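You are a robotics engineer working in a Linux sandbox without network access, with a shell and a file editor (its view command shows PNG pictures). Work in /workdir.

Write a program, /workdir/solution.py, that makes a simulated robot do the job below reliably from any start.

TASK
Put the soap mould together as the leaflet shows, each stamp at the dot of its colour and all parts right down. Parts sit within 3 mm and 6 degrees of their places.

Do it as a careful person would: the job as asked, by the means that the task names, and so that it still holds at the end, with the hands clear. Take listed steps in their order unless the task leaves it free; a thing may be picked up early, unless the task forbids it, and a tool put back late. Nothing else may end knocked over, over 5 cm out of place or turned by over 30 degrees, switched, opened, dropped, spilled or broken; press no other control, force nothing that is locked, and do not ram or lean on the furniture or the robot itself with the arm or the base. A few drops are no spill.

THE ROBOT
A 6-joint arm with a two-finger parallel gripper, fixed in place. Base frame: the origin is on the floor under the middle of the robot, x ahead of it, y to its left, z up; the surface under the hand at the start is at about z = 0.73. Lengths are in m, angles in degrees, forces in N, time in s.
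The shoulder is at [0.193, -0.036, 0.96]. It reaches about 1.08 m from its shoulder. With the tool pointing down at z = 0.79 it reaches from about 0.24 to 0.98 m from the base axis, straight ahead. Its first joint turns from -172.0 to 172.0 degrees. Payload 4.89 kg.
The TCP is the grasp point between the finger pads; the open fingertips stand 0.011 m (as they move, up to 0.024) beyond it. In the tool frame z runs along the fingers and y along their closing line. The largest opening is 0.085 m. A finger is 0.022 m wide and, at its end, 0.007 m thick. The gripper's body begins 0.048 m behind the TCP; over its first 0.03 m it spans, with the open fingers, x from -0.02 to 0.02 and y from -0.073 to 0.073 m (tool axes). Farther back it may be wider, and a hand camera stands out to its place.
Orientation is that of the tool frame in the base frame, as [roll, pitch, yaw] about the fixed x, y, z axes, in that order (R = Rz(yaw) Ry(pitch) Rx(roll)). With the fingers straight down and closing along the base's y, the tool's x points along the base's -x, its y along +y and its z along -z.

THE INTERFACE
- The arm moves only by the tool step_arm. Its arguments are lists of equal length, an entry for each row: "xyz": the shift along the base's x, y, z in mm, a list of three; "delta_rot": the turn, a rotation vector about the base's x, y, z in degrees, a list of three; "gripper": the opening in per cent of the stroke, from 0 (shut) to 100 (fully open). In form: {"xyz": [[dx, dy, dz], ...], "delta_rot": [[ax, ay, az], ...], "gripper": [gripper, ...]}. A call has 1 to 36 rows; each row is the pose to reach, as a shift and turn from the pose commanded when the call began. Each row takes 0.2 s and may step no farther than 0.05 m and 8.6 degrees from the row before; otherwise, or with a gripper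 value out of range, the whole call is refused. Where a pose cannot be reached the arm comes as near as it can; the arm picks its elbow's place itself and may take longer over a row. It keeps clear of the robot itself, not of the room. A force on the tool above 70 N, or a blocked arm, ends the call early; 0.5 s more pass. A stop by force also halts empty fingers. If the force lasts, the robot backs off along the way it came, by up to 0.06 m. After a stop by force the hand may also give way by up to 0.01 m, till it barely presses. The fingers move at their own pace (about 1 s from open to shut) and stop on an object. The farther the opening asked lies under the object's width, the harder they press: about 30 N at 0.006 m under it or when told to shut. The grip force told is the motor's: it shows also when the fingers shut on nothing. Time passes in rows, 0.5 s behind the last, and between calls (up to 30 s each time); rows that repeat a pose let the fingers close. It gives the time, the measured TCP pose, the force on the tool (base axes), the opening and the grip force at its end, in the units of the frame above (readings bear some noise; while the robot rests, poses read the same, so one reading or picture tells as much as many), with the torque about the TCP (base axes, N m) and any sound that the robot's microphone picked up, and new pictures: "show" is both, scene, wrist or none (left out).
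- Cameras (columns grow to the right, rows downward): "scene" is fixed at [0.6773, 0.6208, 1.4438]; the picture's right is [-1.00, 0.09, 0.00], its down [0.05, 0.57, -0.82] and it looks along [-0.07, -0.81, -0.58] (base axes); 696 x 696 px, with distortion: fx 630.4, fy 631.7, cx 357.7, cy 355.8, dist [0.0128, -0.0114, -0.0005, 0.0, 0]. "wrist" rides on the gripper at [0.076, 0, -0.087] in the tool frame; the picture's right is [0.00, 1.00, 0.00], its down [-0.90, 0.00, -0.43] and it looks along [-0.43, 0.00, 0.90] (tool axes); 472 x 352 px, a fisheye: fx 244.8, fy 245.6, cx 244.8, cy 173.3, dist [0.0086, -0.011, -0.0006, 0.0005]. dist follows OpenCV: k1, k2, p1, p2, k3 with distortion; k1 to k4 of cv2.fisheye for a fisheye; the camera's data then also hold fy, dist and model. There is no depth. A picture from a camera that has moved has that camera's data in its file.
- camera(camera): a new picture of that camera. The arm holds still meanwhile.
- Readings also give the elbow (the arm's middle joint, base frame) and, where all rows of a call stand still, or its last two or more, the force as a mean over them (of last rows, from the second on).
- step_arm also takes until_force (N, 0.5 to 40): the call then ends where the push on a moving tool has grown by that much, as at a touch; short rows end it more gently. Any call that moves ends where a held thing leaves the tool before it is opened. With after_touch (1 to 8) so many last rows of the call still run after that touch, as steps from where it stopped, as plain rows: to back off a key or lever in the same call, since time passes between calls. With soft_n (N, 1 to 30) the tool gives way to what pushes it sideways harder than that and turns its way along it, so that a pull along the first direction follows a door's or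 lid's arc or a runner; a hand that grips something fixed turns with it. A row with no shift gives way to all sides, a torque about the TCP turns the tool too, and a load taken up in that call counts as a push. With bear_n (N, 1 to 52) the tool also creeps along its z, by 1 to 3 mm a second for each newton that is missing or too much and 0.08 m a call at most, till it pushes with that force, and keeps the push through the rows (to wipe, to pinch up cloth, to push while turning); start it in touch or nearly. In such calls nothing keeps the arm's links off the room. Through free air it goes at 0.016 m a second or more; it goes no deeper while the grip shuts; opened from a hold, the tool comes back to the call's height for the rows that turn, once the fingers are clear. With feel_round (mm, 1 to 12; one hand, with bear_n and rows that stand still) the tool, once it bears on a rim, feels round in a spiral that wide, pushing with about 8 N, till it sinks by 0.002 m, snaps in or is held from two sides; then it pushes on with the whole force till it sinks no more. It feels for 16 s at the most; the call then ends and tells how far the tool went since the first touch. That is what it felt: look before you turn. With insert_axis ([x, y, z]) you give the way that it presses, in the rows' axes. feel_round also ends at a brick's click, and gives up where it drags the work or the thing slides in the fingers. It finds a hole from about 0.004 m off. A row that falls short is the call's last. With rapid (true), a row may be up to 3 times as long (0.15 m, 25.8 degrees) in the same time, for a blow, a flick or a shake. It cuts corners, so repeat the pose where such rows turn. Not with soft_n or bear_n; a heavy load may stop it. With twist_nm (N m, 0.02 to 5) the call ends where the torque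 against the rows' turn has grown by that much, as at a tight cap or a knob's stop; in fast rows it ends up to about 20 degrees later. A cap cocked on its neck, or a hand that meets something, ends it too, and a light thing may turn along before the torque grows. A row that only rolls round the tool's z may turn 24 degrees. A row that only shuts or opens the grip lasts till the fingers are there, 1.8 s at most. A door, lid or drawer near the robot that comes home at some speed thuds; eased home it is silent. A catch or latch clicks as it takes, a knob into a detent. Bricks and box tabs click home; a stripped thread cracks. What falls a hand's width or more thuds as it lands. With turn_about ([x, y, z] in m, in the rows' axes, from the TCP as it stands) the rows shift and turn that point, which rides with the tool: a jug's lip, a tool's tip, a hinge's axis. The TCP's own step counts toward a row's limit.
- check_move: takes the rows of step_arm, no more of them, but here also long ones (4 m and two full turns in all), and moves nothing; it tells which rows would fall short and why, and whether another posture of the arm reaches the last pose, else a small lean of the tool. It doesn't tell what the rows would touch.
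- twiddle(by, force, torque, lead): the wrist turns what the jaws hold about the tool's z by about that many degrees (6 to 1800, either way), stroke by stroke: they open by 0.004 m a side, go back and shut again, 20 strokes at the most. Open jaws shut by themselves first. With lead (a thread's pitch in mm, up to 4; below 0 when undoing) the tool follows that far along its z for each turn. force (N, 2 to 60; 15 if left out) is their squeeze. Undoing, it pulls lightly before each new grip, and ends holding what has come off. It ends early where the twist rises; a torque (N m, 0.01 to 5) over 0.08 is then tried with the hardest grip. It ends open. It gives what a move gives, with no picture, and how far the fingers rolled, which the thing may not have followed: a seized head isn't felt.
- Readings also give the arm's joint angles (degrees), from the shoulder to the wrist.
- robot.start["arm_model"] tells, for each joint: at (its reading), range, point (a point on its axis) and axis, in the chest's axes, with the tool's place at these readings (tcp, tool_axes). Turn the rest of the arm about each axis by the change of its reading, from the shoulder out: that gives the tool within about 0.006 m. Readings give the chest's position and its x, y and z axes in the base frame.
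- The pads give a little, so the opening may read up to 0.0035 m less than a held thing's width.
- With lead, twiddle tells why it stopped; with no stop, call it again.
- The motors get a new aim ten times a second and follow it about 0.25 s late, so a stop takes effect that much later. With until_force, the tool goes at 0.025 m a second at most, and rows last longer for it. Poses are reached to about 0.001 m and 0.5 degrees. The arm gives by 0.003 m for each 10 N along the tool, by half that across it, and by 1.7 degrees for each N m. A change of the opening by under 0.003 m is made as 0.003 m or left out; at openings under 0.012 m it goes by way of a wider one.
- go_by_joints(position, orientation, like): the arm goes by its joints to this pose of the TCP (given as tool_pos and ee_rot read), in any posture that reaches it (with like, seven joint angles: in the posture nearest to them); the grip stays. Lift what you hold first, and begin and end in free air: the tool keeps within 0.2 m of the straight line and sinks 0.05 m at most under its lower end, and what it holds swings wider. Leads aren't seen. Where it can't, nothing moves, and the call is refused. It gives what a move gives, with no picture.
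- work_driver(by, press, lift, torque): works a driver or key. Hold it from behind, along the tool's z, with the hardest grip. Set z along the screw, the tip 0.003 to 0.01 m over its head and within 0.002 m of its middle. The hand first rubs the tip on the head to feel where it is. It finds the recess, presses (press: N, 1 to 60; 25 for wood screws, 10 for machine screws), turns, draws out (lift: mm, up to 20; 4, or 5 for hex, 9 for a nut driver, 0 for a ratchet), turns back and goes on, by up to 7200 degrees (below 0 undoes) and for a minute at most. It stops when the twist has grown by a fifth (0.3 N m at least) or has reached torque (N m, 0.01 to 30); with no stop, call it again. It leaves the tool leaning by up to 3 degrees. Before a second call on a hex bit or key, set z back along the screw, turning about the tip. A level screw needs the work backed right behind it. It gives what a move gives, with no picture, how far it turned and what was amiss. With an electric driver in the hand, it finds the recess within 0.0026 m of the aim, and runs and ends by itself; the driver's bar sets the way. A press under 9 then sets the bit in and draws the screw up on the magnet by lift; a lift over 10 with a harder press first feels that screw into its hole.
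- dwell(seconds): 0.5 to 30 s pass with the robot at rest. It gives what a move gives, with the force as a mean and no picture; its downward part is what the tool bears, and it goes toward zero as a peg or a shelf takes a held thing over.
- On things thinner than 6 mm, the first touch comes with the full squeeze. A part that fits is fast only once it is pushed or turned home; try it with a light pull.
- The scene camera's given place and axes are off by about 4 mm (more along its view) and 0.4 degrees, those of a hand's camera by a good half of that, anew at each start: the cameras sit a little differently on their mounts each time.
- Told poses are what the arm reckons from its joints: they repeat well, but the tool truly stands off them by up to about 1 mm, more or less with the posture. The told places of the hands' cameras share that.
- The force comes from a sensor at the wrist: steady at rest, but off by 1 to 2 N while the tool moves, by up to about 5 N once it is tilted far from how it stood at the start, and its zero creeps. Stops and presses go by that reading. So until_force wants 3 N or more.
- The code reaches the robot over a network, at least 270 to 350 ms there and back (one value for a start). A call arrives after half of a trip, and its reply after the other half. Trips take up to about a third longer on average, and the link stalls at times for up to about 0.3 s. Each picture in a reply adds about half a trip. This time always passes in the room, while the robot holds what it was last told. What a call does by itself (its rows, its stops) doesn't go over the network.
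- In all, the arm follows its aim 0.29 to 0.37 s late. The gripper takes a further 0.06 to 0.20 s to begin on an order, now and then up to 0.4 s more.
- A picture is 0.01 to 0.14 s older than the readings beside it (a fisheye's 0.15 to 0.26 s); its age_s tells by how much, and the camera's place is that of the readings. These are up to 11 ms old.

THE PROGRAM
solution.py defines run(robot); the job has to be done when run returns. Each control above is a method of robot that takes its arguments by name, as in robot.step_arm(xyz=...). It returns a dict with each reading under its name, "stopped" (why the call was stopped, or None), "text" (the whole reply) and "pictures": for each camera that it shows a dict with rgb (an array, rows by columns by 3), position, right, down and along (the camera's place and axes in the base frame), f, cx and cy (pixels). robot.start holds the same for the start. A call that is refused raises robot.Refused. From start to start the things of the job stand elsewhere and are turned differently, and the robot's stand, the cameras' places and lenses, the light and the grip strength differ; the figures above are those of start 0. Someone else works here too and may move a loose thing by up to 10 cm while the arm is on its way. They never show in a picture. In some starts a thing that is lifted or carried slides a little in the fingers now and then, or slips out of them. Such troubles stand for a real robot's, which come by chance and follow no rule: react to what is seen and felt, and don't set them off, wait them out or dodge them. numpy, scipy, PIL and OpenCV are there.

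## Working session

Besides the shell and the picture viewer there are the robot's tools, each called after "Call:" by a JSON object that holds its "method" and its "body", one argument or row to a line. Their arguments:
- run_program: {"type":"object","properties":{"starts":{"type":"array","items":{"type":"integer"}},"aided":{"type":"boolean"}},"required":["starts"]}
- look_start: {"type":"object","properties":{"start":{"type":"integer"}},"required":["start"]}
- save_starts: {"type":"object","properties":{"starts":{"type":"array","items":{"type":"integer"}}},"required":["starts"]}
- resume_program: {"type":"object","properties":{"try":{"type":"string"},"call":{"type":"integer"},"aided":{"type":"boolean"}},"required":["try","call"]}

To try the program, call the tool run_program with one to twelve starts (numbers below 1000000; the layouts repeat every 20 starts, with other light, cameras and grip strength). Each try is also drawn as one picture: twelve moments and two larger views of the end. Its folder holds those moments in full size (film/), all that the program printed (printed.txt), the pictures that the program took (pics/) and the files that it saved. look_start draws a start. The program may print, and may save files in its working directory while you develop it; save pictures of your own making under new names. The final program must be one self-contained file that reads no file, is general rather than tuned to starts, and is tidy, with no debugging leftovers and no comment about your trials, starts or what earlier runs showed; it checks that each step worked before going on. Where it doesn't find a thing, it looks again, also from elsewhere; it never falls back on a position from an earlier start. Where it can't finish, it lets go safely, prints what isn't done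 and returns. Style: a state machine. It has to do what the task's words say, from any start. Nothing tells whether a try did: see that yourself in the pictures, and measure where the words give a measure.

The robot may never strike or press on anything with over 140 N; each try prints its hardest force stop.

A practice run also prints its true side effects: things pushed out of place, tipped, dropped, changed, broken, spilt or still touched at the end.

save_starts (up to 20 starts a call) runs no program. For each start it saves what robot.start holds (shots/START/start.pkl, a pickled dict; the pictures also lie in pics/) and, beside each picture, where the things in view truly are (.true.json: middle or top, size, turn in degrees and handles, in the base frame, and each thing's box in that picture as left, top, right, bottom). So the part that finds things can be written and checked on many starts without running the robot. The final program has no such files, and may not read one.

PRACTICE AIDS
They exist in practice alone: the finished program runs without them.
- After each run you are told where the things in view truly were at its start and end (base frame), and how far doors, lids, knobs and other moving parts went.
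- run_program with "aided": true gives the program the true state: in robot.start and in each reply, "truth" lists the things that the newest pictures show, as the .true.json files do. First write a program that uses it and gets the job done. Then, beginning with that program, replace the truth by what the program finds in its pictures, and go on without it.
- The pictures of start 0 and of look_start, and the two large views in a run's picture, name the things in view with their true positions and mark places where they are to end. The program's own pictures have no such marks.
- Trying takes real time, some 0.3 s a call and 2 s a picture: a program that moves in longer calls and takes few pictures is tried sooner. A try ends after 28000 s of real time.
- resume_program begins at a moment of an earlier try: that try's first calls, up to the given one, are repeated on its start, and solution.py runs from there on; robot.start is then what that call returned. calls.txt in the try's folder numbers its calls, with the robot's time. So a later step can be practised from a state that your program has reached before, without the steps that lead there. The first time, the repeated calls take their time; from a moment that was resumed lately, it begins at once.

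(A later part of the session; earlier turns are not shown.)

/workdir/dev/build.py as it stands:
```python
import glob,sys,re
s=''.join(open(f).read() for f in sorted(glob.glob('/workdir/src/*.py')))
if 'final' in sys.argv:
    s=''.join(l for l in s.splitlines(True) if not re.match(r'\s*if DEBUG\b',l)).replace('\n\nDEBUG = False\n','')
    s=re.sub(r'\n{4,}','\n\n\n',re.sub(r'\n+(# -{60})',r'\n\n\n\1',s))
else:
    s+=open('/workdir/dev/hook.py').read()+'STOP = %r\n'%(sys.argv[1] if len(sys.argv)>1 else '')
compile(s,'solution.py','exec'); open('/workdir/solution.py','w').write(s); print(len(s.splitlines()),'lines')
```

```bash
cd /workdir; paste -d'|' /tmp/old.txt <(cut -d' ' -f3- /tmp/new.txt) | tail -n +39; python3 dev/build.py final; awk 'length>120' solution.py; python3 dev/build.py
```

```text
90 800 yoke 18.9 T 30 60 10.0 0 in 72.0 [ -33 -147   47]|yoke 19.6 T 30 60 10.0 0 in 87.0 [ -51 -129   47]
90 824 yoke 8.9 T 45 45 12.0 0 in 90.0 [ 489 -129   16]|yoke 9.4 T 45 45 12.0 0 in 87.0 [ -51 -129   16]
90 888 yoke 20.3 T 30 60 12.0 0 in 90.0 [ 489 -129   47]|yoke 21.3 T 30 60 12.0 0 in 87.0 [ -51 -129   47]
90 912 yoke 8.9 T 60 30 12.0 0 in 90.0 [ 489 -129   16]|yoke 9.2 T 60 30 12.0 0 in 87.0 [ -51 -129   16]
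91 367 long wall 13.3 T 30 60 45.0 0 in 84.0 [489 -39 138]|long wall 14.0 T 30 60 45.0 0 in 153.0 [ 93 141 138]
92 174 green stamp 6.7 T 34 0 42.0 0 in 90.0 [  57 -147    7]|green stamp 7.1 T 34 0 42.0 0 in 95.0 [ -51 -147    7]
92 271 long wall 13.2 T 47 45 45.0 0 in 90.0 [  57 -147  138]|long wall 13.8 T 47 45 45.0 0 in 114.0 [ -69 -129  138]
92 477 short wall 14.4 T 15 0 65.0 0 in 90.0 [  57 -147    6]|short wall 15.3 T 15 0 65.0 0 in 96.0 [ -69 -147    6]
92 501 short wall 10.4 T 30 60 65.0 0 in 90.0 [  57 -147   20]|short wall 10.8 T 30 60 65.0 0 in 86.0 [  75 -147   20]
95 425 short wall 14.6 T 0 0 40.0 0 in 84.0 [507 -75   6]|short wall 15.1 T 0 0 40.0 0 in 84.0 [ -15 -129    6]
95 449 short wall 10.4 T 30 60 65.0 0 in 84.0 [507 -75  20]|short wall 10.8 T 30 60 65.0 0 in 84.0 [ -15 -129   20]
95 597 yoke 5.5 T 15 15 12.0 0 in 84.0 [507 -75  16]|yoke 5.7 T 15 15 12.0 0 in 84.0 [ -15 -129   16]
95 654 yoke 5.6 T 15 15 12.0 0 in 84.0 [507 -75  16]|yoke 6.0 T 15 15 12.0 0 in 84.0 [ -15 -129   16]
98 254 long wall 10.3 T 29 32 16.0 -32 in 96.0 [471 -57  22]|long wall 11.5 T 29 32 16.0 -32 in 96.0 [471 -21  22]
98 461 short wall 7.3 T 45 45 12.0 0 in 72.0 [  75 -147   20]|short wall 7.7 T 45 45 12.0 0 in 90.0 [ -69 -129   20]
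99 176 pink stamp 6.1 T 30 0 42.0 0 in 72.0 [  93 -147    7]|pink stamp 6.6 T 30 0 42.0 0 in 72.0 [  93 -147    7]
99 619 yoke 21.2 T 45 45 10.0 0 in 72.0 [  93 -147   47]|yoke 21.7 T 45 45 10.0 0 in 90.0 [ -33 -129   47]
99 644 yoke 9.0 T 45 45 12.0 0 in 72.0 [  93 -147   16]|yoke 9.3 T 45 45 12.0 0 in 90.0 [ -33 -129   16]
102 182 pink stamp 6.8 T 9 15 42.0 0 in 82.0 [507 -57   7]|pink stamp 7.2 T 9 15 42.0 0 in 84.0 [  39 -147    7]
103 388 short wall 16.1 T 15 15 65.0 0 in 84.0 [ 507 -129    6]|short wall 16.9 T 15 15 65.0 0 in 90.0 [ -69 -129    6]
103 412 short wall 10.5 T 30 60 65.0 0 in 84.0 [ 507 -129   20]|short wall 10.9 T 30 60 65.0 0 in 90.0 [ -69 -129   20]
103 590 yoke 5.4 T 15 15 12.0 0 in 84.0 [ 507 -129   16]|yoke 5.7 T 15 15 12.0 0 in 90.0 [ -33 -129   16]
105 450 short wall 4.5 T 15 30 12.0 0 in 78.0 [ 507 -129   20]|short wall 4.8 T 15 30 12.0 0 in 90.0 [  57 -129   20]
106 102 purple stamp 3.2 seat 27 0 54.0 0 in 216.0 [-83   6  24]|purple stamp 3.2 seat 27 0 54.0 0 in 216.0 [-83   6  24]
106 260 long wall 31.2 T 46 46 45.0 -8 in 72.0 [  21 -129    8]|long wall 32.5 T 46 46 45.0 -8 in 72.0 [  21 -129    8]
106 285 long wall 13.3 T 30 60 45.0 0 in 84.0 [489 -93 138]|long wall 14.1 T 45 45 45.0 0 in 153.0 [ 57 159 138]
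106 495 short wall 17.4 T 30 60 40.0 0 in 84.0 [489 -93  32]|short wall 18.1 T 30 60 40.0 0 in 78.0 [ -69 -129   32]
106 519 short wall 7.1 T 45 45 12.0 0 in 72.0 [  75 -129   20]|short wall 7.5 T 45 45 12.0 0 in 78.0 [ -69 -129   20]
109 538 yoke 20.4 T 30 60 10.0 0 in 72.0 [  39 -147   47]|yoke 21.2 T 30 60 10.0 0 in 82.0 [-105 -129   47]
109 561 yoke 9.0 T 45 45 12.0 0 in 72.0 [  39 -147   16]|yoke 9.3 T 45 45 12.0 0 in 90.0 [  39 -129   16]
2279 lines
2349 lines
```

Call:
{"method": "run_program", "body": {
  "starts": [111,126,131,132,133,138,120,123,124,129],
  "aided": true
}}

```text
start 111: the program ran to its end; ended at 1490 s after 678 calls; force stops 0; side effects: none; picture: runs/027_start111/film.png
truly, at the start (base frame, m): soap mould bed middle [0.622, -0.229, 0.741], turned -134.0 degrees; purple soap stamp middle [0.275, -0.504, 0.743], turned 165.0 degrees; green soap stamp middle [0.342, -0.306, 0.749], turned -84.0 degrees; yellow soap stamp middle [0.393, -0.365, 0.749], turned -39.0 degrees; pink soap stamp middle [0.262, -0.408, 0.749], turned -39.0 degrees; long mould wall middle [0.874, 0.174, 0.745], turned 129.0 degrees; short mould wall middle [0.725, 0.053, 0.762], turned 31.0 degrees; brass yoke middle [0.707, 0.01, 0.758], turned -129.0 degrees; long mould wall middle [0.837, 0.059, 0.764], turned -39.0 degrees; short mould wall middle [0.909, -0.147, 0.75], turned -52.0 degrees; brass yoke middle [0.778, -0.26, 0.746], turned 2.0 degrees; white divider middle [0.469, -0.401, 0.77], turned -129.0 degrees; white divider middle [0.428, -0.451, 0.77], turned -129.0 degrees; white divider middle [0.388, -0.502, 0.77], turned -129.0 degrees; red locking pin middle [0.542, -0.439, 0.777], turned -129.0 degrees; red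 locking pin middle [0.508, -0.481, 0.777], turned -129.0 degrees
truly, at the end (base frame, m): soap mould bed middle [0.622, -0.229, 0.741], turned -134.0 degrees; purple soap stamp middle [0.673, -0.178, 0.754], turned -134.0 degrees; green soap stamp middle [0.639, -0.212, 0.754], turned 46.0 degrees; yellow soap stamp middle [0.605, -0.247, 0.754], turned 46.0 degrees; pink soap stamp middle [0.571, -0.281, 0.754], turned 45.0 degrees; long mould wall middle [0.648, -0.255, 0.769], turned 46.0 degrees; short mould wall middle [0.692, -0.158, 0.772], turned 46.0 degrees; brass yoke middle [0.693, -0.158, 0.786], turned -135.0 degrees; long mould wall middle [0.597, -0.204, 0.769], turned -135.0 degrees; short mould wall middle [0.552, -0.301, 0.772], turned -135.0 degrees; brass yoke middle [0.552, -0.301, 0.786], turned 45.0 degrees; white divider middle [0.589, -0.264, 0.78], turned -135.0 degrees; white divider middle [0.623, -0.23, 0.78], turned -134.0 degrees; white divider middle [0.655, -0.195, 0.78], turned -135.0 degrees; red locking pin middle [0.734, -0.166, 0.773], turned -101.0 degrees; red locking pin middle [0.683, -0.116, 0.773], turned -91.0 degrees
pick: the pink stamp is not where it was
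inspect: the long wall has been moved
The mould is put together.
end calls 678 pics 240 t 1490 cpu 197 loose 0 setbacks 2 MB 235

start 126: the program ran to its end; ended at 1726 s after 692 calls; force stops 0; side effects: none; picture: runs/027_start126/film.png
truly, at the start (base frame, m): soap mould bed middle [0.721, -0.321, 0.741], turned -140.0 degrees; purple soap stamp middle [0.436, -0.623, 0.746], turned 80.0 degrees; green soap stamp middle [0.458, -0.408, 0.749], turned -45.0 degrees; yellow soap stamp middle [0.508, -0.458, 0.749], turned -45.0 degrees; pink soap stamp middle [0.311, -0.483, 0.744], turned 33.0 degrees; long mould wall middle [1.05, 0.01, 0.745], turned 116.0 degrees; short mould wall middle [1.006, -0.263, 0.736], turned 16.0 degrees; brass yoke middle [0.922, -0.205, 0.752], turned -45.0 degrees; long mould wall middle [0.957, -0.069, 0.764], turned -51.0 degrees; short mould wall middle [0.907, -0.142, 0.762], turned 22.0 degrees; brass yoke middle [0.895, -0.366, 0.746], turned 126.0 degrees; white divider middle [0.58, -0.502, 0.77], turned -135.0 degrees; white divider middle [0.534, -0.548, 0.77], turned -135.0 degrees; white divider middle [0.488, -0.594, 0.77], turned -135.0 degrees; red locking pin middle [0.648, -0.547, 0.777], turned -135.0 degrees; red locking pin middle [0.61, -0.585, 0.777], turned -135.0 degrees
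truly, at the end (base frame, m): soap mould bed middle [0.721, -0.321, 0.741], turned -140.0 degrees; purple soap stamp middle [0.777, -0.274, 0.754], turned -140.0 degrees; green soap stamp middle [0.74, -0.305, 0.754], turned 40.0 degrees; yellow soap stamp middle [0.702, -0.336, 0.754], turned 40.0 degrees; pink soap stamp middle [0.665, -0.366, 0.754], turned 40.0 degrees; long mould wall middle [0.745, -0.348, 0.769], turned 40.0 degrees; short mould wall middle [0.644, -0.384, 0.772], turned 40.0 degrees; brass yoke middle [0.645, -0.384, 0.786], turned -140.0 degrees; long mould wall middle [0.699, -0.293, 0.769], turned -140.0 degrees; short mould wall middle [0.798, -0.256, 0.772], turned 40.0 degrees; brass yoke middle [0.799, -0.256, 0.786], turned -140.0 degrees; white divider middle [0.684, -0.351, 0.78], turned -140.0 degrees; white divider middle [0.721, -0.32, 0.78], turned -140.0 degrees; white divider middle [0.758, -0.289, 0.78], turned -140.0 degrees; red locking pin middle [0.84, -0.268, 0.773], turned -123.0 degrees; red locking pin middle [0.649, -0.427, 0.774], turned -131.0 degrees
verify: the divider may not sit right
The mould is put together.
end calls 692 pics 235 t 1726 cpu 323 loose 0 setbacks 2 MB 236

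start 131: the program ran to its end; ended at 1555 s after 669 calls; force stops 0; side effects: none; picture: runs/027_start131/film.png
truly, at the start (base frame, m): soap mould bed middle [0.622, -0.229, 0.741], turned -134.0 degrees; purple soap stamp middle [0.275, -0.504, 0.743], turned 165.0 degrees; green soap stamp middle [0.342, -0.306, 0.749], turned -84.0 degrees; yellow soap stamp middle [0.393, -0.365, 0.749], turned -39.0 degrees; pink soap stamp middle [0.262, -0.408, 0.749], turned -39.0 degrees; long mould wall middle [0.874, 0.174, 0.745], turned 129.0 degrees; short mould wall middle [0.725, 0.053, 0.762], turned 31.0 degrees; brass yoke middle [0.707, 0.01, 0.758], turned -129.0 degrees; long mould wall middle [0.837, 0.059, 0.764], turned -39.0 degrees; short mould wall middle [0.909, -0.147, 0.75], turned -52.0 degrees; brass yoke middle [0.778, -0.26, 0.746], turned 2.0 degrees; white divider middle [0.469, -0.401, 0.77], turned -129.0 degrees; white divider middle [0.428, -0.451, 0.77], turned -129.0 degrees; white divider middle [0.388, -0.502, 0.77], turned -129.0 degrees; red locking pin middle [0.542, -0.439, 0.777], turned -129.0 degrees; red locking pin middle [0.508, -0.481, 0.777], turned -129.0 degrees
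truly, at the end (base frame, m): soap mould bed middle [0.622, -0.229, 0.741], turned -134.0 degrees; purple soap stamp middle [0.673, -0.178, 0.754], turned -135.0 degrees; green soap stamp middle [0.639, -0.212, 0.754], turned -134.0 degrees; yellow soap stamp middle [0.606, -0.247, 0.754], turned 46.0 degrees; pink soap stamp middle [0.572, -0.281, 0.754], turned 46.0 degrees; long mould wall middle [0.648, -0.254, 0.769], turned 45.0 degrees; short mould wall middle [0.692, -0.158, 0.772], turned 46.0 degrees; brass yoke middle [0.692, -0.158, 0.786], turned -134.0 degrees; long mould wall middle [0.596, -0.204, 0.769], turned -134.0 degrees; short mould wall middle [0.552, -0.301, 0.772], turned -135.0 degrees; brass yoke middle [0.551, -0.3, 0.786], turned -135.0 degrees; white divider middle [0.589, -0.263, 0.78], turned -134.0 degrees; white divider middle [0.622, -0.229, 0.78], turned -135.0 degrees; white divider middle [0.655, -0.195, 0.78], turned -135.0 degrees; red locking pin middle [0.683, -0.116, 0.773], turned -110.0 degrees; red locking pin middle [0.561, -0.343, 0.773], turned -99.0 degrees
line_up: the pink stamp slipped out of the fingers
lift: the yoke slipped out of the fingers
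The mould is put together.
end calls 669 pics 235 t 1554 cpu 193 loose 0 setbacks 2 MB 250

start 132: the program ran to its end; ended at 1608 s after 686 calls; force stops 0; side effects: none; picture: runs/027_start132/film.png
truly, at the start (base frame, m): soap mould bed middle [0.68, -0.486, 0.741], turned -137.0 degrees; purple soap stamp middle [0.339, -0.619, 0.749], turned -70.0 degrees; green soap stamp middle [0.379, -0.497, 0.747], turned 45.0 degrees; yellow soap stamp middle [0.465, -0.575, 0.749], turned 134.0 degrees; pink soap stamp middle [0.27, -0.581, 0.74], turned 115.0 degrees; long mould wall middle [1.015, -0.138, 0.745], turned 117.0 degrees; short mould wall middle [0.872, -0.289, 0.762], turned -65.0 degrees; brass yoke middle [0.79, -0.225, 0.758], turned -157.0 degrees; long mould wall middle [0.899, -0.213, 0.764], turned -45.0 degrees; short mould wall middle [0.828, -0.385, 0.742], turned -135.0 degrees; brass yoke middle [0.683, -0.254, 0.746], turned 50.0 degrees; white divider middle [0.509, -0.643, 0.77], turned -135.0 degrees; white divider middle [0.463, -0.689, 0.77], turned -135.0 degrees; white divider middle [0.417, -0.735, 0.77], turned -135.0 degrees; red locking pin middle [0.577, -0.688, 0.777], turned -135.0 degrees; red locking pin middle [0.539, -0.727, 0.777], turned -135.0 degrees
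truly, at the end (base frame, m): soap mould bed middle [0.679, -0.483, 0.741], turned -138.0 degrees; purple soap stamp middle [0.733, -0.435, 0.754], turned 42.0 degrees; green soap stamp middle [0.697, -0.467, 0.754], turned -139.0 degrees; yellow soap stamp middle [0.661, -0.499, 0.754], turned -138.0 degrees; pink soap stamp middle [0.625, -0.532, 0.754], turned -138.0 degrees; long mould wall middle [0.703, -0.509, 0.769], turned 42.0 degrees; short mould wall middle [0.605, -0.549, 0.772], turned -138.0 degrees; brass yoke middle [0.605, -0.55, 0.786], turned -138.0 degrees; long mould wall middle [0.581, -0.437, 0.738], turned -137.0 degrees; short mould wall middle [0.753, -0.416, 0.772], turned -138.0 degrees; brass yoke middle [0.754, -0.415, 0.786], turned 42.0 degrees; white divider middle [0.644, -0.514, 0.78], turned -138.0 degrees; white divider middle [0.68, -0.482, 0.78], turned -138.0 degrees; white divider middle [0.715, -0.45, 0.78], turned -138.0 degrees; red locking pin middle [0.747, -0.373, 0.77], turned -124.0 degrees; red locking pin middle [0.563, -0.539, 0.77], turned -121.0 degrees
set_down: the place is not free (stopped in row 3: the force on the tool changed by as much as was asked; the 
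The mould is put together.
end calls 686 pics 232 t 1607 cpu 234 loose 0 setbacks 1 MB 232

start 133: the program ran to its end; ended at 1467 s after 643 calls; force stops 0; side effects: none; picture: runs/027_start133/film.png
truly, at the start (base frame, m): soap mould bed middle [0.715, -0.304, 0.741], turned -137.0 degrees; purple soap stamp middle [0.334, -0.566, 0.74], turned -25.0 degrees; green soap stamp middle [0.382, -0.335, 0.74], turned 119.0 degrees; yellow soap stamp middle [0.469, -0.438, 0.749], turned -47.0 degrees; pink soap stamp middle [0.284, -0.485, 0.746], turned -5.0 degrees; long mould wall middle [1.032, 0.051, 0.738], turned 122.0 degrees; short mould wall middle [0.821, -0.009, 0.762], turned -135.0 degrees; brass yoke middle [0.801, -0.093, 0.752], turned 3.0 degrees; long mould wall middle [0.913, -0.017, 0.764], turned -45.0 degrees; short mould wall middle [0.942, -0.222, 0.757], turned -166.0 degrees; brass yoke middle [0.697, -0.106, 0.746], turned 132.0 degrees; white divider middle [0.54, -0.483, 0.77], turned -137.0 degrees; white divider middle [0.493, -0.528, 0.77], turned -137.0 degrees; white divider middle [0.445, -0.573, 0.77], turned -137.0 degrees; red locking pin middle [0.606, -0.531, 0.777], turned -137.0 degrees; red locking pin middle [0.567, -0.568, 0.777], turned -137.0 degrees
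truly, at the end (base frame, m): soap mould bed middle [0.715, -0.304, 0.741], turned -137.0 degrees; purple soap stamp middle [0.767, -0.254, 0.754], turned 43.0 degrees; green soap stamp middle [0.732, -0.287, 0.754], turned -136.0 degrees; yellow soap stamp middle [0.697, -0.32, 0.754], turned 43.0 degrees; pink soap stamp middle [0.663, -0.353, 0.754], turned 43.0 degrees; long mould wall middle [0.74, -0.33, 0.769], turned 43.0 degrees; short mould wall middle [0.788, -0.235, 0.772], turned -136.0 degrees; brass yoke middle [0.788, -0.235, 0.786], turned 44.0 degrees; long mould wall middle [0.691, -0.278, 0.769], turned -137.0 degrees; short mould wall middle [0.642, -0.372, 0.772], turned -137.0 degrees; brass yoke middle [0.643, -0.372, 0.786], turned 43.0 degrees; white divider middle [0.68, -0.337, 0.78], turned -136.0 degrees; white divider middle [0.716, -0.304, 0.78], turned -136.0 degrees; white divider middle [0.75, -0.271, 0.78], turned -136.0 degrees; red locking pin middle [0.65, -0.415, 0.773], turned -130.0 degrees; red locking pin middle [0.83, -0.245, 0.773], turned -111.0 degrees
verify: the long wall may not sit right
verify: the divider may not sit right
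The mould is put together.
end calls 643 pics 221 t 1467 cpu 192 loose 0 setbacks 2 MB 232

start 138: the program ran to its end; ended at 1555 s after 706 calls; force stops 0; side effects: none; picture: runs/027_start138/film.png
truly, at the start (base frame, m): soap mould bed middle [0.765, -0.374, 0.741], turned -135.0 degrees; purple soap stamp middle [0.433, -0.666, 0.737], turned 96.0 degrees; green soap stamp middle [0.434, -0.464, 0.749], turned -72.0 degrees; yellow soap stamp middle [0.502, -0.524, 0.749], turned 151.0 degrees; pink soap stamp middle [0.405, -0.564, 0.749], turned 162.0 degrees; long mould wall middle [1.073, 0.015, 0.76], turned -87.0 degrees; short mould wall middle [0.891, -0.072, 0.762], turned 42.0 degrees; brass yoke middle [0.899, -0.152, 0.758], turned 52.0 degrees; long mould wall middle [0.986, -0.102, 0.764], turned -45.0 degrees; short mould wall middle [1.057, -0.265, 0.75], turned -59.0 degrees; brass yoke middle [0.788, -0.169, 0.752], turned 166.0 degrees; white divider middle [0.615, -0.537, 0.77], turned -135.0 degrees; white divider middle [0.569, -0.583, 0.77], turned -135.0 degrees; white divider middle [0.524, -0.629, 0.77], turned -135.0 degrees; red locking pin middle [0.683, -0.582, 0.777], turned -135.0 degrees; red locking pin middle [0.645, -0.621, 0.777], turned -135.0 degrees
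truly, at the end (base frame, m): soap mould bed middle [0.765, -0.374, 0.741], turned -135.0 degrees; purple soap stamp middle [0.816, -0.324, 0.754], turned -135.0 degrees; green soap stamp middle [0.782, -0.358, 0.754], turned 45.0 degrees; yellow soap stamp middle [0.747, -0.392, 0.754], turned -135.0 degrees; pink soap stamp middle [0.713, -0.425, 0.754], turned -135.0 degrees; long mould wall middle [0.79, -0.4, 0.769], turned 45.0 degrees; short mould wall middle [0.835, -0.304, 0.772], turned 45.0 degrees; brass yoke middle [0.834, -0.304, 0.786], turned 45.0 degrees; long mould wall middle [0.739, -0.349, 0.769], turned -135.0 degrees; short mould wall middle [0.693, -0.445, 0.772], turned -135.0 degrees; brass yoke middle [0.693, -0.445, 0.786], turned -135.0 degrees; white divider middle [0.73, -0.409, 0.78], turned -135.0 degrees; white divider middle [0.764, -0.374, 0.78], turned -135.0 degrees; white divider middle [0.798, -0.341, 0.78], turned -135.0 degrees; red locking pin middle [0.877, -0.313, 0.773], turned -117.0 degrees; red locking pin middle [0.826, -0.262, 0.773], turned -76.0 degrees
lift: the green stamp slipped out of the fingers
carry: the short wall slipped out of the fingers
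The mould is put together.
end calls 706 pics 245 t 1555 cpu 212 loose 0 setbacks 2 MB 295

start 120: the program ran to its end; ended at 1312 s after 574 calls; force stops 0; side effects: none; picture: runs/027_start120/film.png
truly, at the start (base frame, m): soap mould bed middle [0.536, -0.333, 0.741], turned -133.0 degrees; purple soap stamp middle [0.205, -0.549, 0.749], turned -25.0 degrees; green soap stamp middle [0.285, -0.34, 0.747], turned -65.0 degrees; yellow soap stamp middle [0.296, -0.458, 0.749], turned -45.0 degrees; pink soap stamp middle [0.147, -0.457, 0.749], turned -150.0 degrees; long mould wall middle [0.86, -0.007, 0.761], turned 102.0 degrees; short mould wall middle [0.676, -0.116, 0.762], turned -25.0 degrees; brass yoke middle [0.506, -0.147, 0.746], turned 177.0 degrees; long mould wall middle [0.746, -0.066, 0.764], turned -41.0 degrees; short mould wall middle [0.732, -0.341, 0.75], turned -85.0 degrees; brass yoke middle [0.823, -0.217, 0.752], turned 0.0 degrees; white divider middle [0.368, -0.502, 0.77], turned -135.0 degrees; white divider middle [0.322, -0.548, 0.77], turned -135.0 degrees; white divider middle [0.276, -0.594, 0.77], turned -135.0 degrees; red locking pin middle [0.436, -0.547, 0.777], turned -135.0 degrees; red locking pin middle [0.398, -0.585, 0.777], turned -135.0 degrees
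truly, at the end (base frame, m): soap mould bed middle [0.536, -0.333, 0.741], turned -133.0 degrees; purple soap stamp middle [0.584, -0.28, 0.754], turned 47.0 degrees; green soap stamp middle [0.552, -0.315, 0.754], turned -133.0 degrees; yellow soap stamp middle [0.519, -0.351, 0.754], turned 47.0 degrees; pink soap stamp middle [0.487, -0.385, 0.754], turned -133.0 degrees; long mould wall middle [0.562, -0.357, 0.769], turned 47.0 degrees; short mould wall middle [0.468, -0.406, 0.772], turned -133.0 degrees; brass yoke middle [0.604, -0.259, 0.786], turned -133.0 degrees; long mould wall middle [0.509, -0.308, 0.769], turned -133.0 degrees; short mould wall middle [0.603, -0.259, 0.772], turned -133.0 degrees; brass yoke middle [0.468, -0.406, 0.786], turned 47.0 degrees; white divider middle [0.503, -0.367, 0.78], turned -133.0 degrees; white divider middle [0.536, -0.332, 0.78], turned -133.0 degrees; white divider middle [0.569, -0.297, 0.78], turned -133.0 degrees; red locking pin middle [0.425, -0.399, 0.773], turned -129.0 degrees; red locking pin middle [0.594, -0.217, 0.773], turned -99.0 degrees
The mould is put together.
end calls 574 pics 199 t 1312 cpu 142 loose 0 setbacks 0 MB 301

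start 123: the program ran to its end; ended at 1493 s after 657 calls; force stops 0; side effects: none; picture: runs/027_start123/film.png
truly, at the start (base frame, m): soap mould bed middle [0.736, -0.325, 0.741], turned -135.0 degrees; purple soap stamp middle [0.444, -0.512, 0.749], turned 23.0 degrees; green soap stamp middle [0.482, -0.31, 0.74], turned -52.0 degrees; yellow soap stamp middle [0.521, -0.414, 0.749], turned 25.0 degrees; pink soap stamp middle [0.392, -0.438, 0.749], turned -3.0 degrees; long mould wall middle [1.026, 0.026, 0.762], turned -20.0 degrees; short mould wall middle [0.741, -0.162, 0.75], turned -120.0 degrees; brass yoke middle [0.612, -0.256, 0.746], turned 168.0 degrees; long mould wall middle [0.966, -0.071, 0.764], turned -53.0 degrees; short mould wall middle [0.976, -0.297, 0.736], turned 28.0 degrees; brass yoke middle [0.905, -0.401, 0.746], turned 35.0 degrees; white divider middle [0.58, -0.502, 0.77], turned -135.0 degrees; white divider middle [0.534, -0.548, 0.77], turned -135.0 degrees; white divider middle [0.488, -0.594, 0.77], turned -135.0 degrees; red locking pin middle [0.648, -0.547, 0.777], turned -135.0 degrees; red locking pin middle [0.61, -0.585, 0.777], turned -135.0 degrees
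truly, at the end (base frame, m): soap mould bed middle [0.736, -0.325, 0.741], turned -135.0 degrees; purple soap stamp middle [0.787, -0.274, 0.754], turned 45.0 degrees; green soap stamp middle [0.753, -0.308, 0.754], turned 45.0 degrees; yellow soap stamp middle [0.719, -0.342, 0.754], turned 45.0 degrees; pink soap stamp middle [0.685, -0.376, 0.754], turned 45.0 degrees; long mould wall middle [0.761, -0.351, 0.769], turned 45.0 degrees; short mould wall middle [0.665, -0.396, 0.772], turned -135.0 degrees; brass yoke middle [0.806, -0.254, 0.786], turned -135.0 degrees; long mould wall middle [0.71, -0.299, 0.769], turned -135.0 degrees; short mould wall middle [0.806, -0.254, 0.772], turned -135.0 degrees; brass yoke middle [0.665, -0.396, 0.786], turned -135.0 degrees; white divider middle [0.702, -0.359, 0.78], turned -135.0 degrees; white divider middle [0.735, -0.325, 0.78], turned -135.0 degrees; white divider middle [0.769, -0.291, 0.78], turned -135.0 degrees; red locking pin middle [0.848, -0.263, 0.773], turned -121.0 degrees; red locking pin middle [0.797, -0.212, 0.773], turned -114.0 degrees
The mould is put together.
end calls 657 pics 221 t 1493 cpu 230 loose 0 setbacks 0 MB 277

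start 124: the program ran to its end; ended at 1287 s after 578 calls; force stops 0; side effects: none; picture: runs/027_start124/film.png
truly, at the start (base frame, m): soap mould bed middle [0.677, -0.406, 0.741], turned -135.0 degrees; purple soap stamp middle [0.338, -0.683, 0.743], turned 154.0 degrees; green soap stamp middle [0.421, -0.46, 0.749], turned 142.0 degrees; yellow soap stamp middle [0.437, -0.529, 0.749], turned -45.0 degrees; pink soap stamp middle [0.269, -0.55, 0.749], turned -129.0 degrees; long mould wall middle [0.993, -0.014, 0.752], turned -76.0 degrees; short mould wall middle [0.61, -0.261, 0.75], turned -101.0 degrees; brass yoke middle [0.89, -0.393, 0.746], turned 116.0 degrees; long mould wall middle [0.88, -0.116, 0.764], turned -49.0 degrees; short mould wall middle [0.892, -0.255, 0.762], turned 137.0 degrees; brass yoke middle [0.827, -0.39, 0.746], turned 132.0 degrees; white divider middle [0.509, -0.573, 0.77], turned -135.0 degrees; white divider middle [0.463, -0.619, 0.77], turned -135.0 degrees; white divider middle [0.417, -0.665, 0.77], turned -135.0 degrees; red locking pin middle [0.577, -0.618, 0.777], turned -135.0 degrees; red locking pin middle [0.539, -0.656, 0.777], turned -135.0 degrees
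truly, at the end (base frame, m): soap mould bed middle [0.677, -0.406, 0.741], turned -135.0 degrees; purple soap stamp middle [0.728, -0.355, 0.754], turned -136.0 degrees; green soap stamp middle [0.693, -0.389, 0.754], turned -136.0 degrees; yellow soap stamp middle [0.66, -0.423, 0.754], turned 44.0 degrees; pink soap stamp middle [0.626, -0.456, 0.754], turned -136.0 degrees; long mould wall middle [0.702, -0.432, 0.769], turned 44.0 degrees; short mould wall middle [0.605, -0.475, 0.772], turned -136.0 degrees; brass yoke middle [0.606, -0.476, 0.786], turned 44.0 degrees; long mould wall middle [0.651, -0.38, 0.769], turned -136.0 degrees; short mould wall middle [0.748, -0.336, 0.772], turned 44.0 degrees; brass yoke middle [0.748, -0.336, 0.786], turned 44.0 degrees; white divider middle [0.642, -0.439, 0.78], turned -136.0 degrees; white divider middle [0.676, -0.406, 0.78], turned -136.0 degrees; white divider middle [0.711, -0.373, 0.78], turned -136.0 degrees; red locking pin middle [0.74, -0.293, 0.773], turned -111.0 degrees; red locking pin middle [0.79, -0.345, 0.773], turned -122.0 degrees
verify: the divider may not sit right
The mould is put together.
end calls 578 pics 200 t 1286 cpu 150 loose 0 setbacks 1 MB 224

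start 129: the program ran to its end; ended at 1489 s after 662 calls; force stops 0; side effects: none; picture: runs/027_start129/film.png
truly, at the start (base frame, m): soap mould bed middle [0.703, -0.357, 0.741], turned -133.0 degrees; purple soap stamp middle [0.408, -0.537, 0.749], turned -145.0 degrees; green soap stamp middle [0.422, -0.443, 0.749], turned -45.0 degrees; yellow soap stamp middle [0.521, -0.452, 0.749], turned -140.0 degrees; pink soap stamp middle [0.315, -0.555, 0.749], turned -102.0 degrees; long mould wall middle [1.025, -0.057, 0.752], turned -46.0 degrees; short mould wall middle [0.849, -0.106, 0.762], turned 38.0 degrees; brass yoke middle [0.645, -0.229, 0.746], turned 34.0 degrees; long mould wall middle [0.916, -0.102, 0.764], turned -45.0 degrees; short mould wall middle [0.855, -0.384, 0.75], turned 42.0 degrees; brass yoke middle [0.936, -0.311, 0.736], turned 61.0 degrees; white divider middle [0.545, -0.537, 0.77], turned -135.0 degrees; white divider middle [0.499, -0.583, 0.77], turned -135.0 degrees; white divider middle [0.453, -0.629, 0.77], turned -135.0 degrees; red locking pin middle [0.613, -0.582, 0.777], turned -135.0 degrees; red locking pin middle [0.574, -0.621, 0.777], turned -135.0 degrees
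truly, at the end (base frame, m): soap mould bed middle [0.703, -0.357, 0.741], turned -133.0 degrees; purple soap stamp middle [0.752, -0.304, 0.754], turned -133.0 degrees; green soap stamp middle [0.719, -0.339, 0.754], turned 47.0 degrees; yellow soap stamp middle [0.686, -0.374, 0.754], turned -133.0 degrees; pink soap stamp middle [0.654, -0.408, 0.754], turned -133.0 degrees; long mould wall middle [0.729, -0.381, 0.769], turned 47.0 degrees; short mould wall middle [0.635, -0.429, 0.772], turned 47.0 degrees; brass yoke middle [0.772, -0.284, 0.786], turned 47.0 degrees; long mould wall middle [0.677, -0.332, 0.769], turned -133.0 degrees; short mould wall middle [0.772, -0.284, 0.772], turned 47.0 degrees; brass yoke middle [0.635, -0.429, 0.786], turned 46.0 degrees; white divider middle [0.671, -0.392, 0.78], turned -133.0 degrees; white divider middle [0.704, -0.357, 0.78], turned -133.0 degrees; white divider middle [0.737, -0.322, 0.78], turned -133.0 degrees; red locking pin middle [0.762, -0.242, 0.773], turned -86.0 degrees; red locking pin middle [0.592, -0.422, 0.773], turned -116.0 degrees
pick: the yellow stamp is not where it was
The mould is put together.
end calls 662 pics 228 t 1489 cpu 288 loose 0 setbacks 1 MB 228
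```

```bash
cd /workdir; grep -n "" runs/027_start132/log.txt | sed -n '/long wall/,$p' | cut -c1-230 | sed -n 1,130p
```

```text
7:    long wall wood 4846 0.63 credit 0.58 fresh 0.73 [ 907.41 -220.53  765.07] [0. 0. 1.] 5
8:    long wall wood 4846 0.66 credit 0.79 fresh 0.77 [ 900.   -213.16  765.01] [0. 0. 1.] 5
9:    long wall wood 4846 0.65 credit 0.79 fresh 0.77 [ 900.   -213.16  765.01] [0. 0. 1.] 5
10:    long wall wood 3343 0.25 credit 0.05 fresh 0.15 [1012.55 -139.54  748.  ] [-0.07 -0.36  0.93] 5
11:    long wall wood 3343 0.32 credit 0.19 fresh 0.29 [1002.34 -146.27  751.26] [-0.05 -0.59  0.8 ] 5
12:    long wall wood 3343 0.31 credit 0.53 fresh 0.27 [1014.86 -138.52  745.72] [-0.03  0.99 -0.1 ] 5
13:    long wall wood 3343 0.31 credit 0.53 fresh 0.27 [1014.86 -138.52  745.72] [-0.03  0.99 -0.1 ] 5
14:    stamp purple 544 0.87 credit 0.82 fresh 0.96 [ 339.33 -618.76  748.07] [-0. -0.  1.] 5
15:    stamp purple 544 0.88 credit 0.82 fresh 0.96 [ 339.33 -618.76  748.07] [0. 0. 1.] 5
16:    stamp purple 544 0.76 credit 0.13 fresh 0.81 [ 338.85 -620.59  745.37] [-0.52 -0.04  0.85] 5
17:    stamp purple 544 0.84 credit 0.38 fresh 0.75 [ 342.86 -610.18  755.27] [-0.03  0.27  0.96] 5
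18:    stamp green 441 0.83 credit 0.82 fresh 0.98 [ 379.49 -496.59  745.66] [ 0.   -0.56  0.83] 5
19:    stamp green 441 0.72 credit 0.31 fresh 0.74 [ 385.91 -493.3   754.88] [-0.44 -0.23  0.87] 5
20:    stamp green 441 0.72 credit 0.82 fresh 0.98 [ 379.49 -496.59  745.66] [-0.    0.56  0.83] 5
21:    stamp yellow 650 0.87 credit 0.87 fresh 0.99 [ 465.24 -574.64  749.13] [-0.03 -0.01  1.  ] 5
22:    stamp yellow 650 0.87 credit 0.87 fresh 0.99 [ 465.24 -574.64  749.14] [0.03 0.01 1.  ] 5
23:    stamp yellow 650 0.69 credit 0.2 fresh 0.55 [ 467.4  -574.18  769.33] [-0.73  0.05  0.69] 5
24:    stamp yellow 650 0.8 credit 0.87 fresh 0.99 [ 465.24 -574.64  749.14] [0.03 0.01 1.  ] 5
25:    stamp yellow 650 0.79 credit 0.87 fresh 0.99 [ 465.24 -574.64  749.13] [0.03 0.01 1.  ] 5
26:    stamp pink 533 0.77 credit 0.73 fresh 0.93 [ 270.76 -580.8   739.8 ] [-0.23 -0.01  0.97] 4
27:    stamp pink 533 0.77 credit 0.73 fresh 0.93 [ 270.76 -580.8   739.79] [0.24 0.01 0.97] 4
28:    stamp pink 533 0.67 credit 0.73 fresh 0.93 [ 270.76 -580.8   739.79] [-0.24 -0.01  0.97] 4
29:    stamp pink 533 0.7 credit 0.73 fresh 0.93 [ 270.75 -580.8   739.79] [-0.24 -0.01  0.97] 4
30:    stamp pink 533 0.65 credit 0.18 fresh 0.8 [ 279.37 -576.48  756.33] [-0.27  0.61  0.75] 4
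31:    short wall wood 515 0.58 credit 0.75 fresh 0.47 [ 828.37 -385.28  742.07] [-0.97 -0.04 -0.24] 5
32:    short wall wood 515 0.55 credit 0.75 fresh 0.47 [ 828.37 -385.28  742.07] [-0.97 -0.04 -0.24] 5
33:    short wall wood 515 0.65 credit 0.76 fresh 0.47 [ 828.37 -385.29  742.07] [-0.97 -0.04 -0.23] 5
34:    short wall wood 517 0.66 credit 0.81 fresh 0.74 [ 872.91 -289.31  761.73] [0. 0. 1.] 5
35:    short wall wood 517 0.69 credit 0.81 fresh 0.74 [ 872.92 -289.31  761.72] [0. 0. 1.] 5
36:    short wall wood 517 0.7 credit 0.81 fresh 0.74 [ 872.92 -289.31  761.73] [-0. -0.  1.] 5
37:    short wall wood 517 0.54 credit 0.19 fresh 0.37 [ 861.19 -295.09  749.07] [-0.01  1.    0.01] 5
38:    short wall wood 517 0.57 credit 0.19 fresh 0.37 [ 861.2  -295.09  749.08] [-0.01  1.    0.01] 5
39:    yoke yellow 328 0.86 credit 0.85 fresh 0.92 [ 790.81 -225.37  757.34] [ 0.01 -0.01  1.  ] 5
40:    yoke yellow 328 0.87 credit 0.85 fresh 0.92 [ 790.81 -225.37  757.35] [ 0.01 -0.01  1.  ] 5
41:    yoke yellow 328 0.89 credit 0.85 fresh 0.92 [ 790.81 -225.37  757.35] [-0.01  0.01  1.  ] 5
42:    yoke yellow 328 0.78 credit 0.85 fresh 0.92 [ 790.82 -225.36  757.34] [-0.01  0.01  1.  ] 5
43:    yoke yellow 328 0.71 credit 0.85 fresh 0.92 [ 790.81 -225.37  757.35] [ 0.01 -0.01  1.  ] 5
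44:    yoke yellow 252 0.77 credit 0.78 fresh 0.74 [ 683.75 -254.13  745.53] [0.01 0.   1.  ] 5
45:    yoke yellow 252 0.72 credit 0.78 fresh 0.74 [ 683.75 -254.13  745.53] [-0.01 -0.    1.  ] 5
46:    yoke yellow 252 0.7 credit 0.78 fresh 0.74 [ 683.75 -254.13  745.53] [-0.01 -0.    1.  ] 5
47:    yoke yellow 252 0.66 credit 0.78 fresh 0.74 [ 683.75 -254.13  745.53] [0.01 0.   1.  ] 5
48:    yoke yellow 252 0.62 credit 0.78 fresh 0.74 [ 683.75 -254.13  745.53] [0.01 0.   1.  ] 5
49:   found 2 17
50: > choose call 32 pic 16 t 67 cpu 30 
51:   costs [2.  3.  2.1 2.8]
52: > inspect call 32 pic 16 t 67 cpu 32 purple stamp
53:   face -1.8
54:   inspect 0.86 [ 339. -619.  748.] [0. 0. 1.]
55:   plan 2.0 seat lean [0. 0.] 
56: > pick call 36 pic 18 t 102 cpu 34 purple stamp
57:   near [0.81 1.  ]
58:   near [0.63 1.  ]
59:   grip 42.0 41.9 [ 0.1 -0.6 -0.4 -0.1 -0.2  0.3]
60: > lift call 44 pic 20 t 120 cpu 35 purple stamp
61: > carry call 46 pic 20 t 124 cpu 35 purple stamp
62: > line_up call 49 pic 21 t 134 cpu 35 purple stamp
63:   bed 0.77 [ 0.1 -0.8  0.1]
64:   bed 0.74 [-0.2 -0.1  0. ]
65: > insert call 53 pic 23 t 138 cpu 36 purple stamp
66:   bed 0.74 [0. 0. 0.]
67:   in 0.7 [-0.2  0.5  0.2]
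68: > verify call 58 pic 24 t 147 cpu 36 purple stamp
69:   bed 0.78 [-0.2  0.1 -0.1]
70:   face -3.2
71:   sits 0.86 [ 0.28 -0.    0.11] rival 0.91 [ 0.47 -0.38  0.25] col 1.0
72: > choose call 65 pic 27 t 158 cpu 36 
73:   costs [7.1 2.1 2.8]
74: > inspect call 65 pic 27 t 158 cpu 38 yellow stamp
75:   face -2.1
76:   inspect 0.96 [ 465. -575.  749.] [-0.  0.  1.]
77:   plan 2.1 seat lean [0. 0.] 
78: > pick call 69 pic 29 t 168 cpu 39 yellow stamp
79:   near [0.82 1.  ]
80:   near [0.83 1.  ]
81:   grip 54.0 54.0 [ 0.5  0.2  0.5 -0.2  0.  -0.2]
82: > lift call 77 pic 31 t 187 cpu 40 yellow stamp
83: > carry call 79 pic 31 t 190 cpu 40 yellow stamp
84: > line_up call 82 pic 32 t 197 cpu 41 yellow stamp
85:   bed 0.78 [0.7 0.1 0. ]
86:   bed 0.76 [ 0.2  0.1 -0. ]
87: > insert call 86 pic 34 t 202 cpu 41 yellow stamp
88:   bed 0.78 [ 0.  -0.2  0. ]
89:   in 0.6 [ 0.  -0.2 -0.2]
90: > verify call 91 pic 35 t 211 cpu 41 yellow stamp
91:   bed 0.8 [-0.4  0.2 -0.1]
92:   face -2.3
93:   sits 0.92 [ 0.42 -0.    0.18] rival 0.93 [0.45 0.2  0.37] col 1.0
94: > choose call 98 pic 38 t 220 cpu 41 
95:   costs [7.1 3. ]
96: > inspect call 98 pic 38 t 220 cpu 43 pink stamp
97:   face -3.4
98:   inspect 0.86 [ 270. -581.  740.] [-0.16 -0.05  0.99]
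99:   plan 2.8 seat lean [10.  0.] 
100: > pick call 102 pic 40 t 231 cpu 44 pink stamp
101:   near [0.88 1.  ]
102:   near [0.5 1. ]
103:   grip 54.0 54.0 [ 0.5 -0.1  0.2  0.1 -1.3 -0.2]
104: > lift call 109 pic 42 t 252 cpu 45 pink stamp
105: > carry call 111 pic 42 t 256 cpu 45 pink stamp
106: > line_up call 114 pic 43 t 266 cpu 45 pink stamp
107:   bed 0.86 [-0.3  0.2  0. ]
108:   bed 0.84 [-0.   0.1 -0. ]
109: > insert call 118 pic 45 t 271 cpu 46 pink stamp
110:   bed 0.87 [ 0.2 -0.2 -0.1]
111:   in 0.3 [-0.3  0.3 -0. ]
112: > verify call 123 pic 46 t 280 cpu 46 pink stamp
113:   bed 0.82 [-0.   0.2  0.1]
114:   face -3.9
115:   sits 0.9 [ 0.7  -0.    0.04] rival 0.91 [0.79 0.15 0.18] col 0.95
116: > choose call 130 pic 49 t 289 cpu 46 
117:   costs [7.1]
118: > inspect call 130 pic 49 t 289 cpu 48 green stamp
119:   face -0.7
120:   inspect 0.88 [ 380. -496.  746.] [-0.01  0.55  0.83]
121:   plan 7.1 TABLE lean [34.  0.] 
122: > pick call 134 pic 51 t 298 cpu 50 green stamp
123:   near [0.6 1. ]
124:   near [0.66 1.  ]
125:   grip 42.0 41.9 [ 0.2  0.1  0.2 -0.2  0.5  0.1]
126: > lift call 142 pic 53 t 316 cpu 50 green stamp
127: > carry call 144 pic 53 t 321 cpu 50 green stamp
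128: > set_down call 147 pic 54 t 332 cpu 50 green stamp
129:   down -0.4
130: > inspect call 152 pic 55 t 341 cpu 50 green stamp
131:   face -2.1
132:   inspect 0.91 [ 537. -415.  736.] [ 0. -0.  1.]
133:   plan 1.9 seat lean [0. 0.] 
134: > pick call 158 pic 57 t 351 cpu 51 green stamp
135:   near [0.72 1.  ]
136:   near [0.62 1.  ]
```

```bash
cd /workdir; sed -n 150,275p runs/027_start132/log.txt | cut -c1-200
```

```text
 > choose call 187 pic 66 t 404 cpu 53 
   costs [ 0.5 13.2]
 > inspect call 187 pic 66 t 404 cpu 55 long wall
   slots [0.88 0.81] [795. 752.] -0.1
   inspect 0.78 [ 900. -213.  764.] [ 0. -0.  1.]
   plan 0.5 seat lean [0. 0.] 
 > pick call 191 pic 68 t 413 cpu 56 long wall
   near [0.92 0.82]
   near [0.85 0.85]
   grip 16.0 16.0 [ 0.5  0.2 -0.1 -0.   0.3  0.1]
 > lift call 197 pic 70 t 429 cpu 58 long wall
 > carry call 199 pic 70 t 432 cpu 58 long wall
 > line_up call 202 pic 71 t 442 cpu 58 long wall
   bed 0.85 [0.  0.1 0.1]
   bed 0.83 [-0.2 -0.2 -0. ]
 > insert call 206 pic 73 t 446 cpu 58 long wall
   bed 0.85 [ 0.1  0.  -0. ]
   in 2.6 [-0.8 -0.3 -0.1]
   bed 0.8 [0.  0.1 0. ]
   in 0.5 [ 0.2 -0.2 -0. ]
 > verify call 214 pic 75 t 466 cpu 59 long wall
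   bed 0.77 [ 0.3 -0.2 -0.1]
   slots [0.86 0.77] [797. 725.] -0.13
   sits 0.79 [0.47 0.   0.03] rival 0.86 [ 0.47 -0.06  0.21] col 0.88
 > choose call 221 pic 78 t 479 cpu 60 
   costs [13.3]
 > inspect call 221 pic 78 t 479 cpu 61 long wall
   slots [0.9  0.83] [1984. 1636.] -0.16
   POOR 0.45
    long wall wood 2045 0.3 credit 0.41 fresh 0.16 [1014.97 -138.16  744.52] [ 0.03 -0.99 -0.1 ] 5
   inspect 0.47 [1015. -138.  745.] [-0.03  0.99 -0.1 ]
   plan 13.7 TABLE lean [47. 45.] 
 > pick call 233 pic 84 t 508 cpu 68 long wall
   near [0.62 0.78]
   near [0.61 0.76]
   grip 45.0 44.8 [ 0.3  0.  -0.4 -0.5  0.2 -0. ]
 > lift call 240 pic 86 t 535 cpu 72 long wall
 > carry call 242 pic 86 t 538 cpu 72 long wall
 > set_down call 246 pic 87 t 555 cpu 72 long wall
   down 0.6
 > inspect call 251 pic 88 t 564 cpu 72 long wall
   inspect 0.56 [ 643. -344.  868.] [ 1. -0. -0.]
   plan 4.8 seat lean [60. 30.] 
 > pick call 256 pic 90 t 574 cpu 73 long wall
   near [0.55 0.92]
   near [0.73 0.86]
   grip 16.0 16.0 [ 0.3 -0.2 -0.1  0.2 -0.4  0.4]
 > lift call 263 pic 92 t 596 cpu 75 long wall
 > carry call 265 pic 92 t 600 cpu 75 long wall
 > line_up call 268 pic 93 t 609 cpu 75 long wall
   bed 0.82 [ 0.1 -0.4  0. ]
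   bed 0.81 [-0.   0.1 -0. ]
 > insert call 272 pic 95 t 614 cpu 75 long wall
   bed 0.8 [ 0.1  0.1 -0. ]
   in 1.8 [ 0.4 -0.2 -0.3]
   bed 0.8 [ 0.2 -0.3  0.1]
   in 0.4 [ 0.5 -0.1 -0.2]
 > verify call 280 pic 97 t 634 cpu 76 long wall
   bed 0.75 [-0.1  0.6 -0.2]
   slots [0.83 0.76] [764. 701.] -0.11
   sits 0.86 [0.78 0.   0.08] rival 0.88 [0.87 0.48 0.36] col 0.78
 > choose call 287 pic 100 t 644 cpu 77 
   costs [2.3 2.3 2.2 2.2]
 > inspect call 287 pic 100 t 644 cpu 84 pin
   inspect 0.55 [ 501. -764.  779.] [0. 0. 1.]
   plan 2.2 seat lean [0. 0.] 
 > pick call 291 pic 102 t 661 cpu 87 pin
   near [0.35 0.94]
   near [0.55 0.94]
   grip 16.8 16.7 [ 0.5  0.1 -0.1 -0.1  0.1  0.1]
 > lift call 297 pic 104 t 678 cpu 87 pin
 > carry call 299 pic 104 t 683 cpu 87 pin
 > line_up call 301 pic 105 t 686 cpu 87 pin
   bed 0.78 [-0.5 -0.2  0.1]
   bed 0.77 [-0.3 -0.2  0.1]
 > insert call 305 pic 107 t 692 cpu 88 pin
   in -0.9 [ 0.2 -0.2  0.1]
 > verify call 310 pic 107 t 711 cpu 88 pin
   bed 0.8 [0.3 0.  0. ]
   sits 0.65 [ 0.31 -0.    0.  ] rival 0.72 [ 0.49 -0.83  0.2 ] col 0.97
 > choose call 316 pic 110 t 719 cpu 89 
   costs [2.3 2.3 2.2]
 > inspect call 316 pic 110 t 719 cpu 94 pin
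   inspect 0.55 [ 463. -803.  778.] [-0.  0.  1.]
   plan 2.3 seat lean [0. 0.] 
 > pick call 320 pic 112 t 733 cpu 96 pin
   near [0.47 0.99]
   near [0.52 0.97]
   grip 16.8 16.7 [ 0.1  0.3 -0.7  0.3  0.   0. ]
 > lift call 326 pic 114 t 751 cpu 96 pin
 > carry call 328 pic 114 t 755 cpu 96 pin
 > line_up call 330 pic 115 t 760 cpu 97 pin
   bed 0.77 [-0.1  0.3 -0.1]
   bed 0.77 [-0.  0.  0.]
 > insert call 334 pic 117 t 765 cpu 97 pin
   in -1.5 [-0.6  0.  -0.2]
 > verify call 339 pic 117 t 785 cpu 97 pin
   bed 0.67 [-1.  -2.5 -1.1]
   sits 0.52 [ 0.58 -0.    0.  ] rival 0.74 [ 0.95 -0.8   0.07] col 0.99
 > choose call 345 pic 120 t 793 cpu 98 
   costs [2.3 2.2]
 > inspect call 345 pic 120 t 793 cpu 101 pin
   inspect 0.59 [ 539. -727.  778.] [-0. -0.  1.]
   plan 2.1 seat lean [0. 0.] 
 > pick call 349 pic 122 t 804 cpu 103 pin
   near [0.49 0.97]
   near [0.57 0.69]
   grip 16.8 16.7 [ 0.3  0.1  0.7  0.2 -0.  -0.3]
 > lift call 355 pic 124 t 820 cpu 103 pin
 > carry call 357 pic 124 t 824 cpu 103 pin
 > line_up call 359 pic 125 t 827 cpu 103 pin
   bed 0.62 [-0.1  0.2  0. ]
   bed 0.64 [-0.2 -0.6 -0.1]
 > insert call 363 pic 127 t 832 cpu 104 pin
   in -4.0 [ 0.3 -0.5  0.1]
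 > verify call 368 pic 127 t 851 cpu 104 pin
   bed 0.62 [0.2 0.  0. ]
   sits 0.25 [ 0.08 -0.    0.  ] rival 0.72 [ 1.66 -3.82  0.17] col 1.0
 > choose call 374 pic 130 t 859 cpu 105 
   costs [2.2]
 > inspect call 374 pic 130 t 859 cpu 106 pin
   inspect 0.53 [ 577. -689.  778.] [-0.  0.  1.]
   plan 2.2 seat lean [0. 0.] 
 > pick call 378 pic 132 t 869 cpu 108 pin
   near [0.56 0.97]
   near [0.42 0.96]
```

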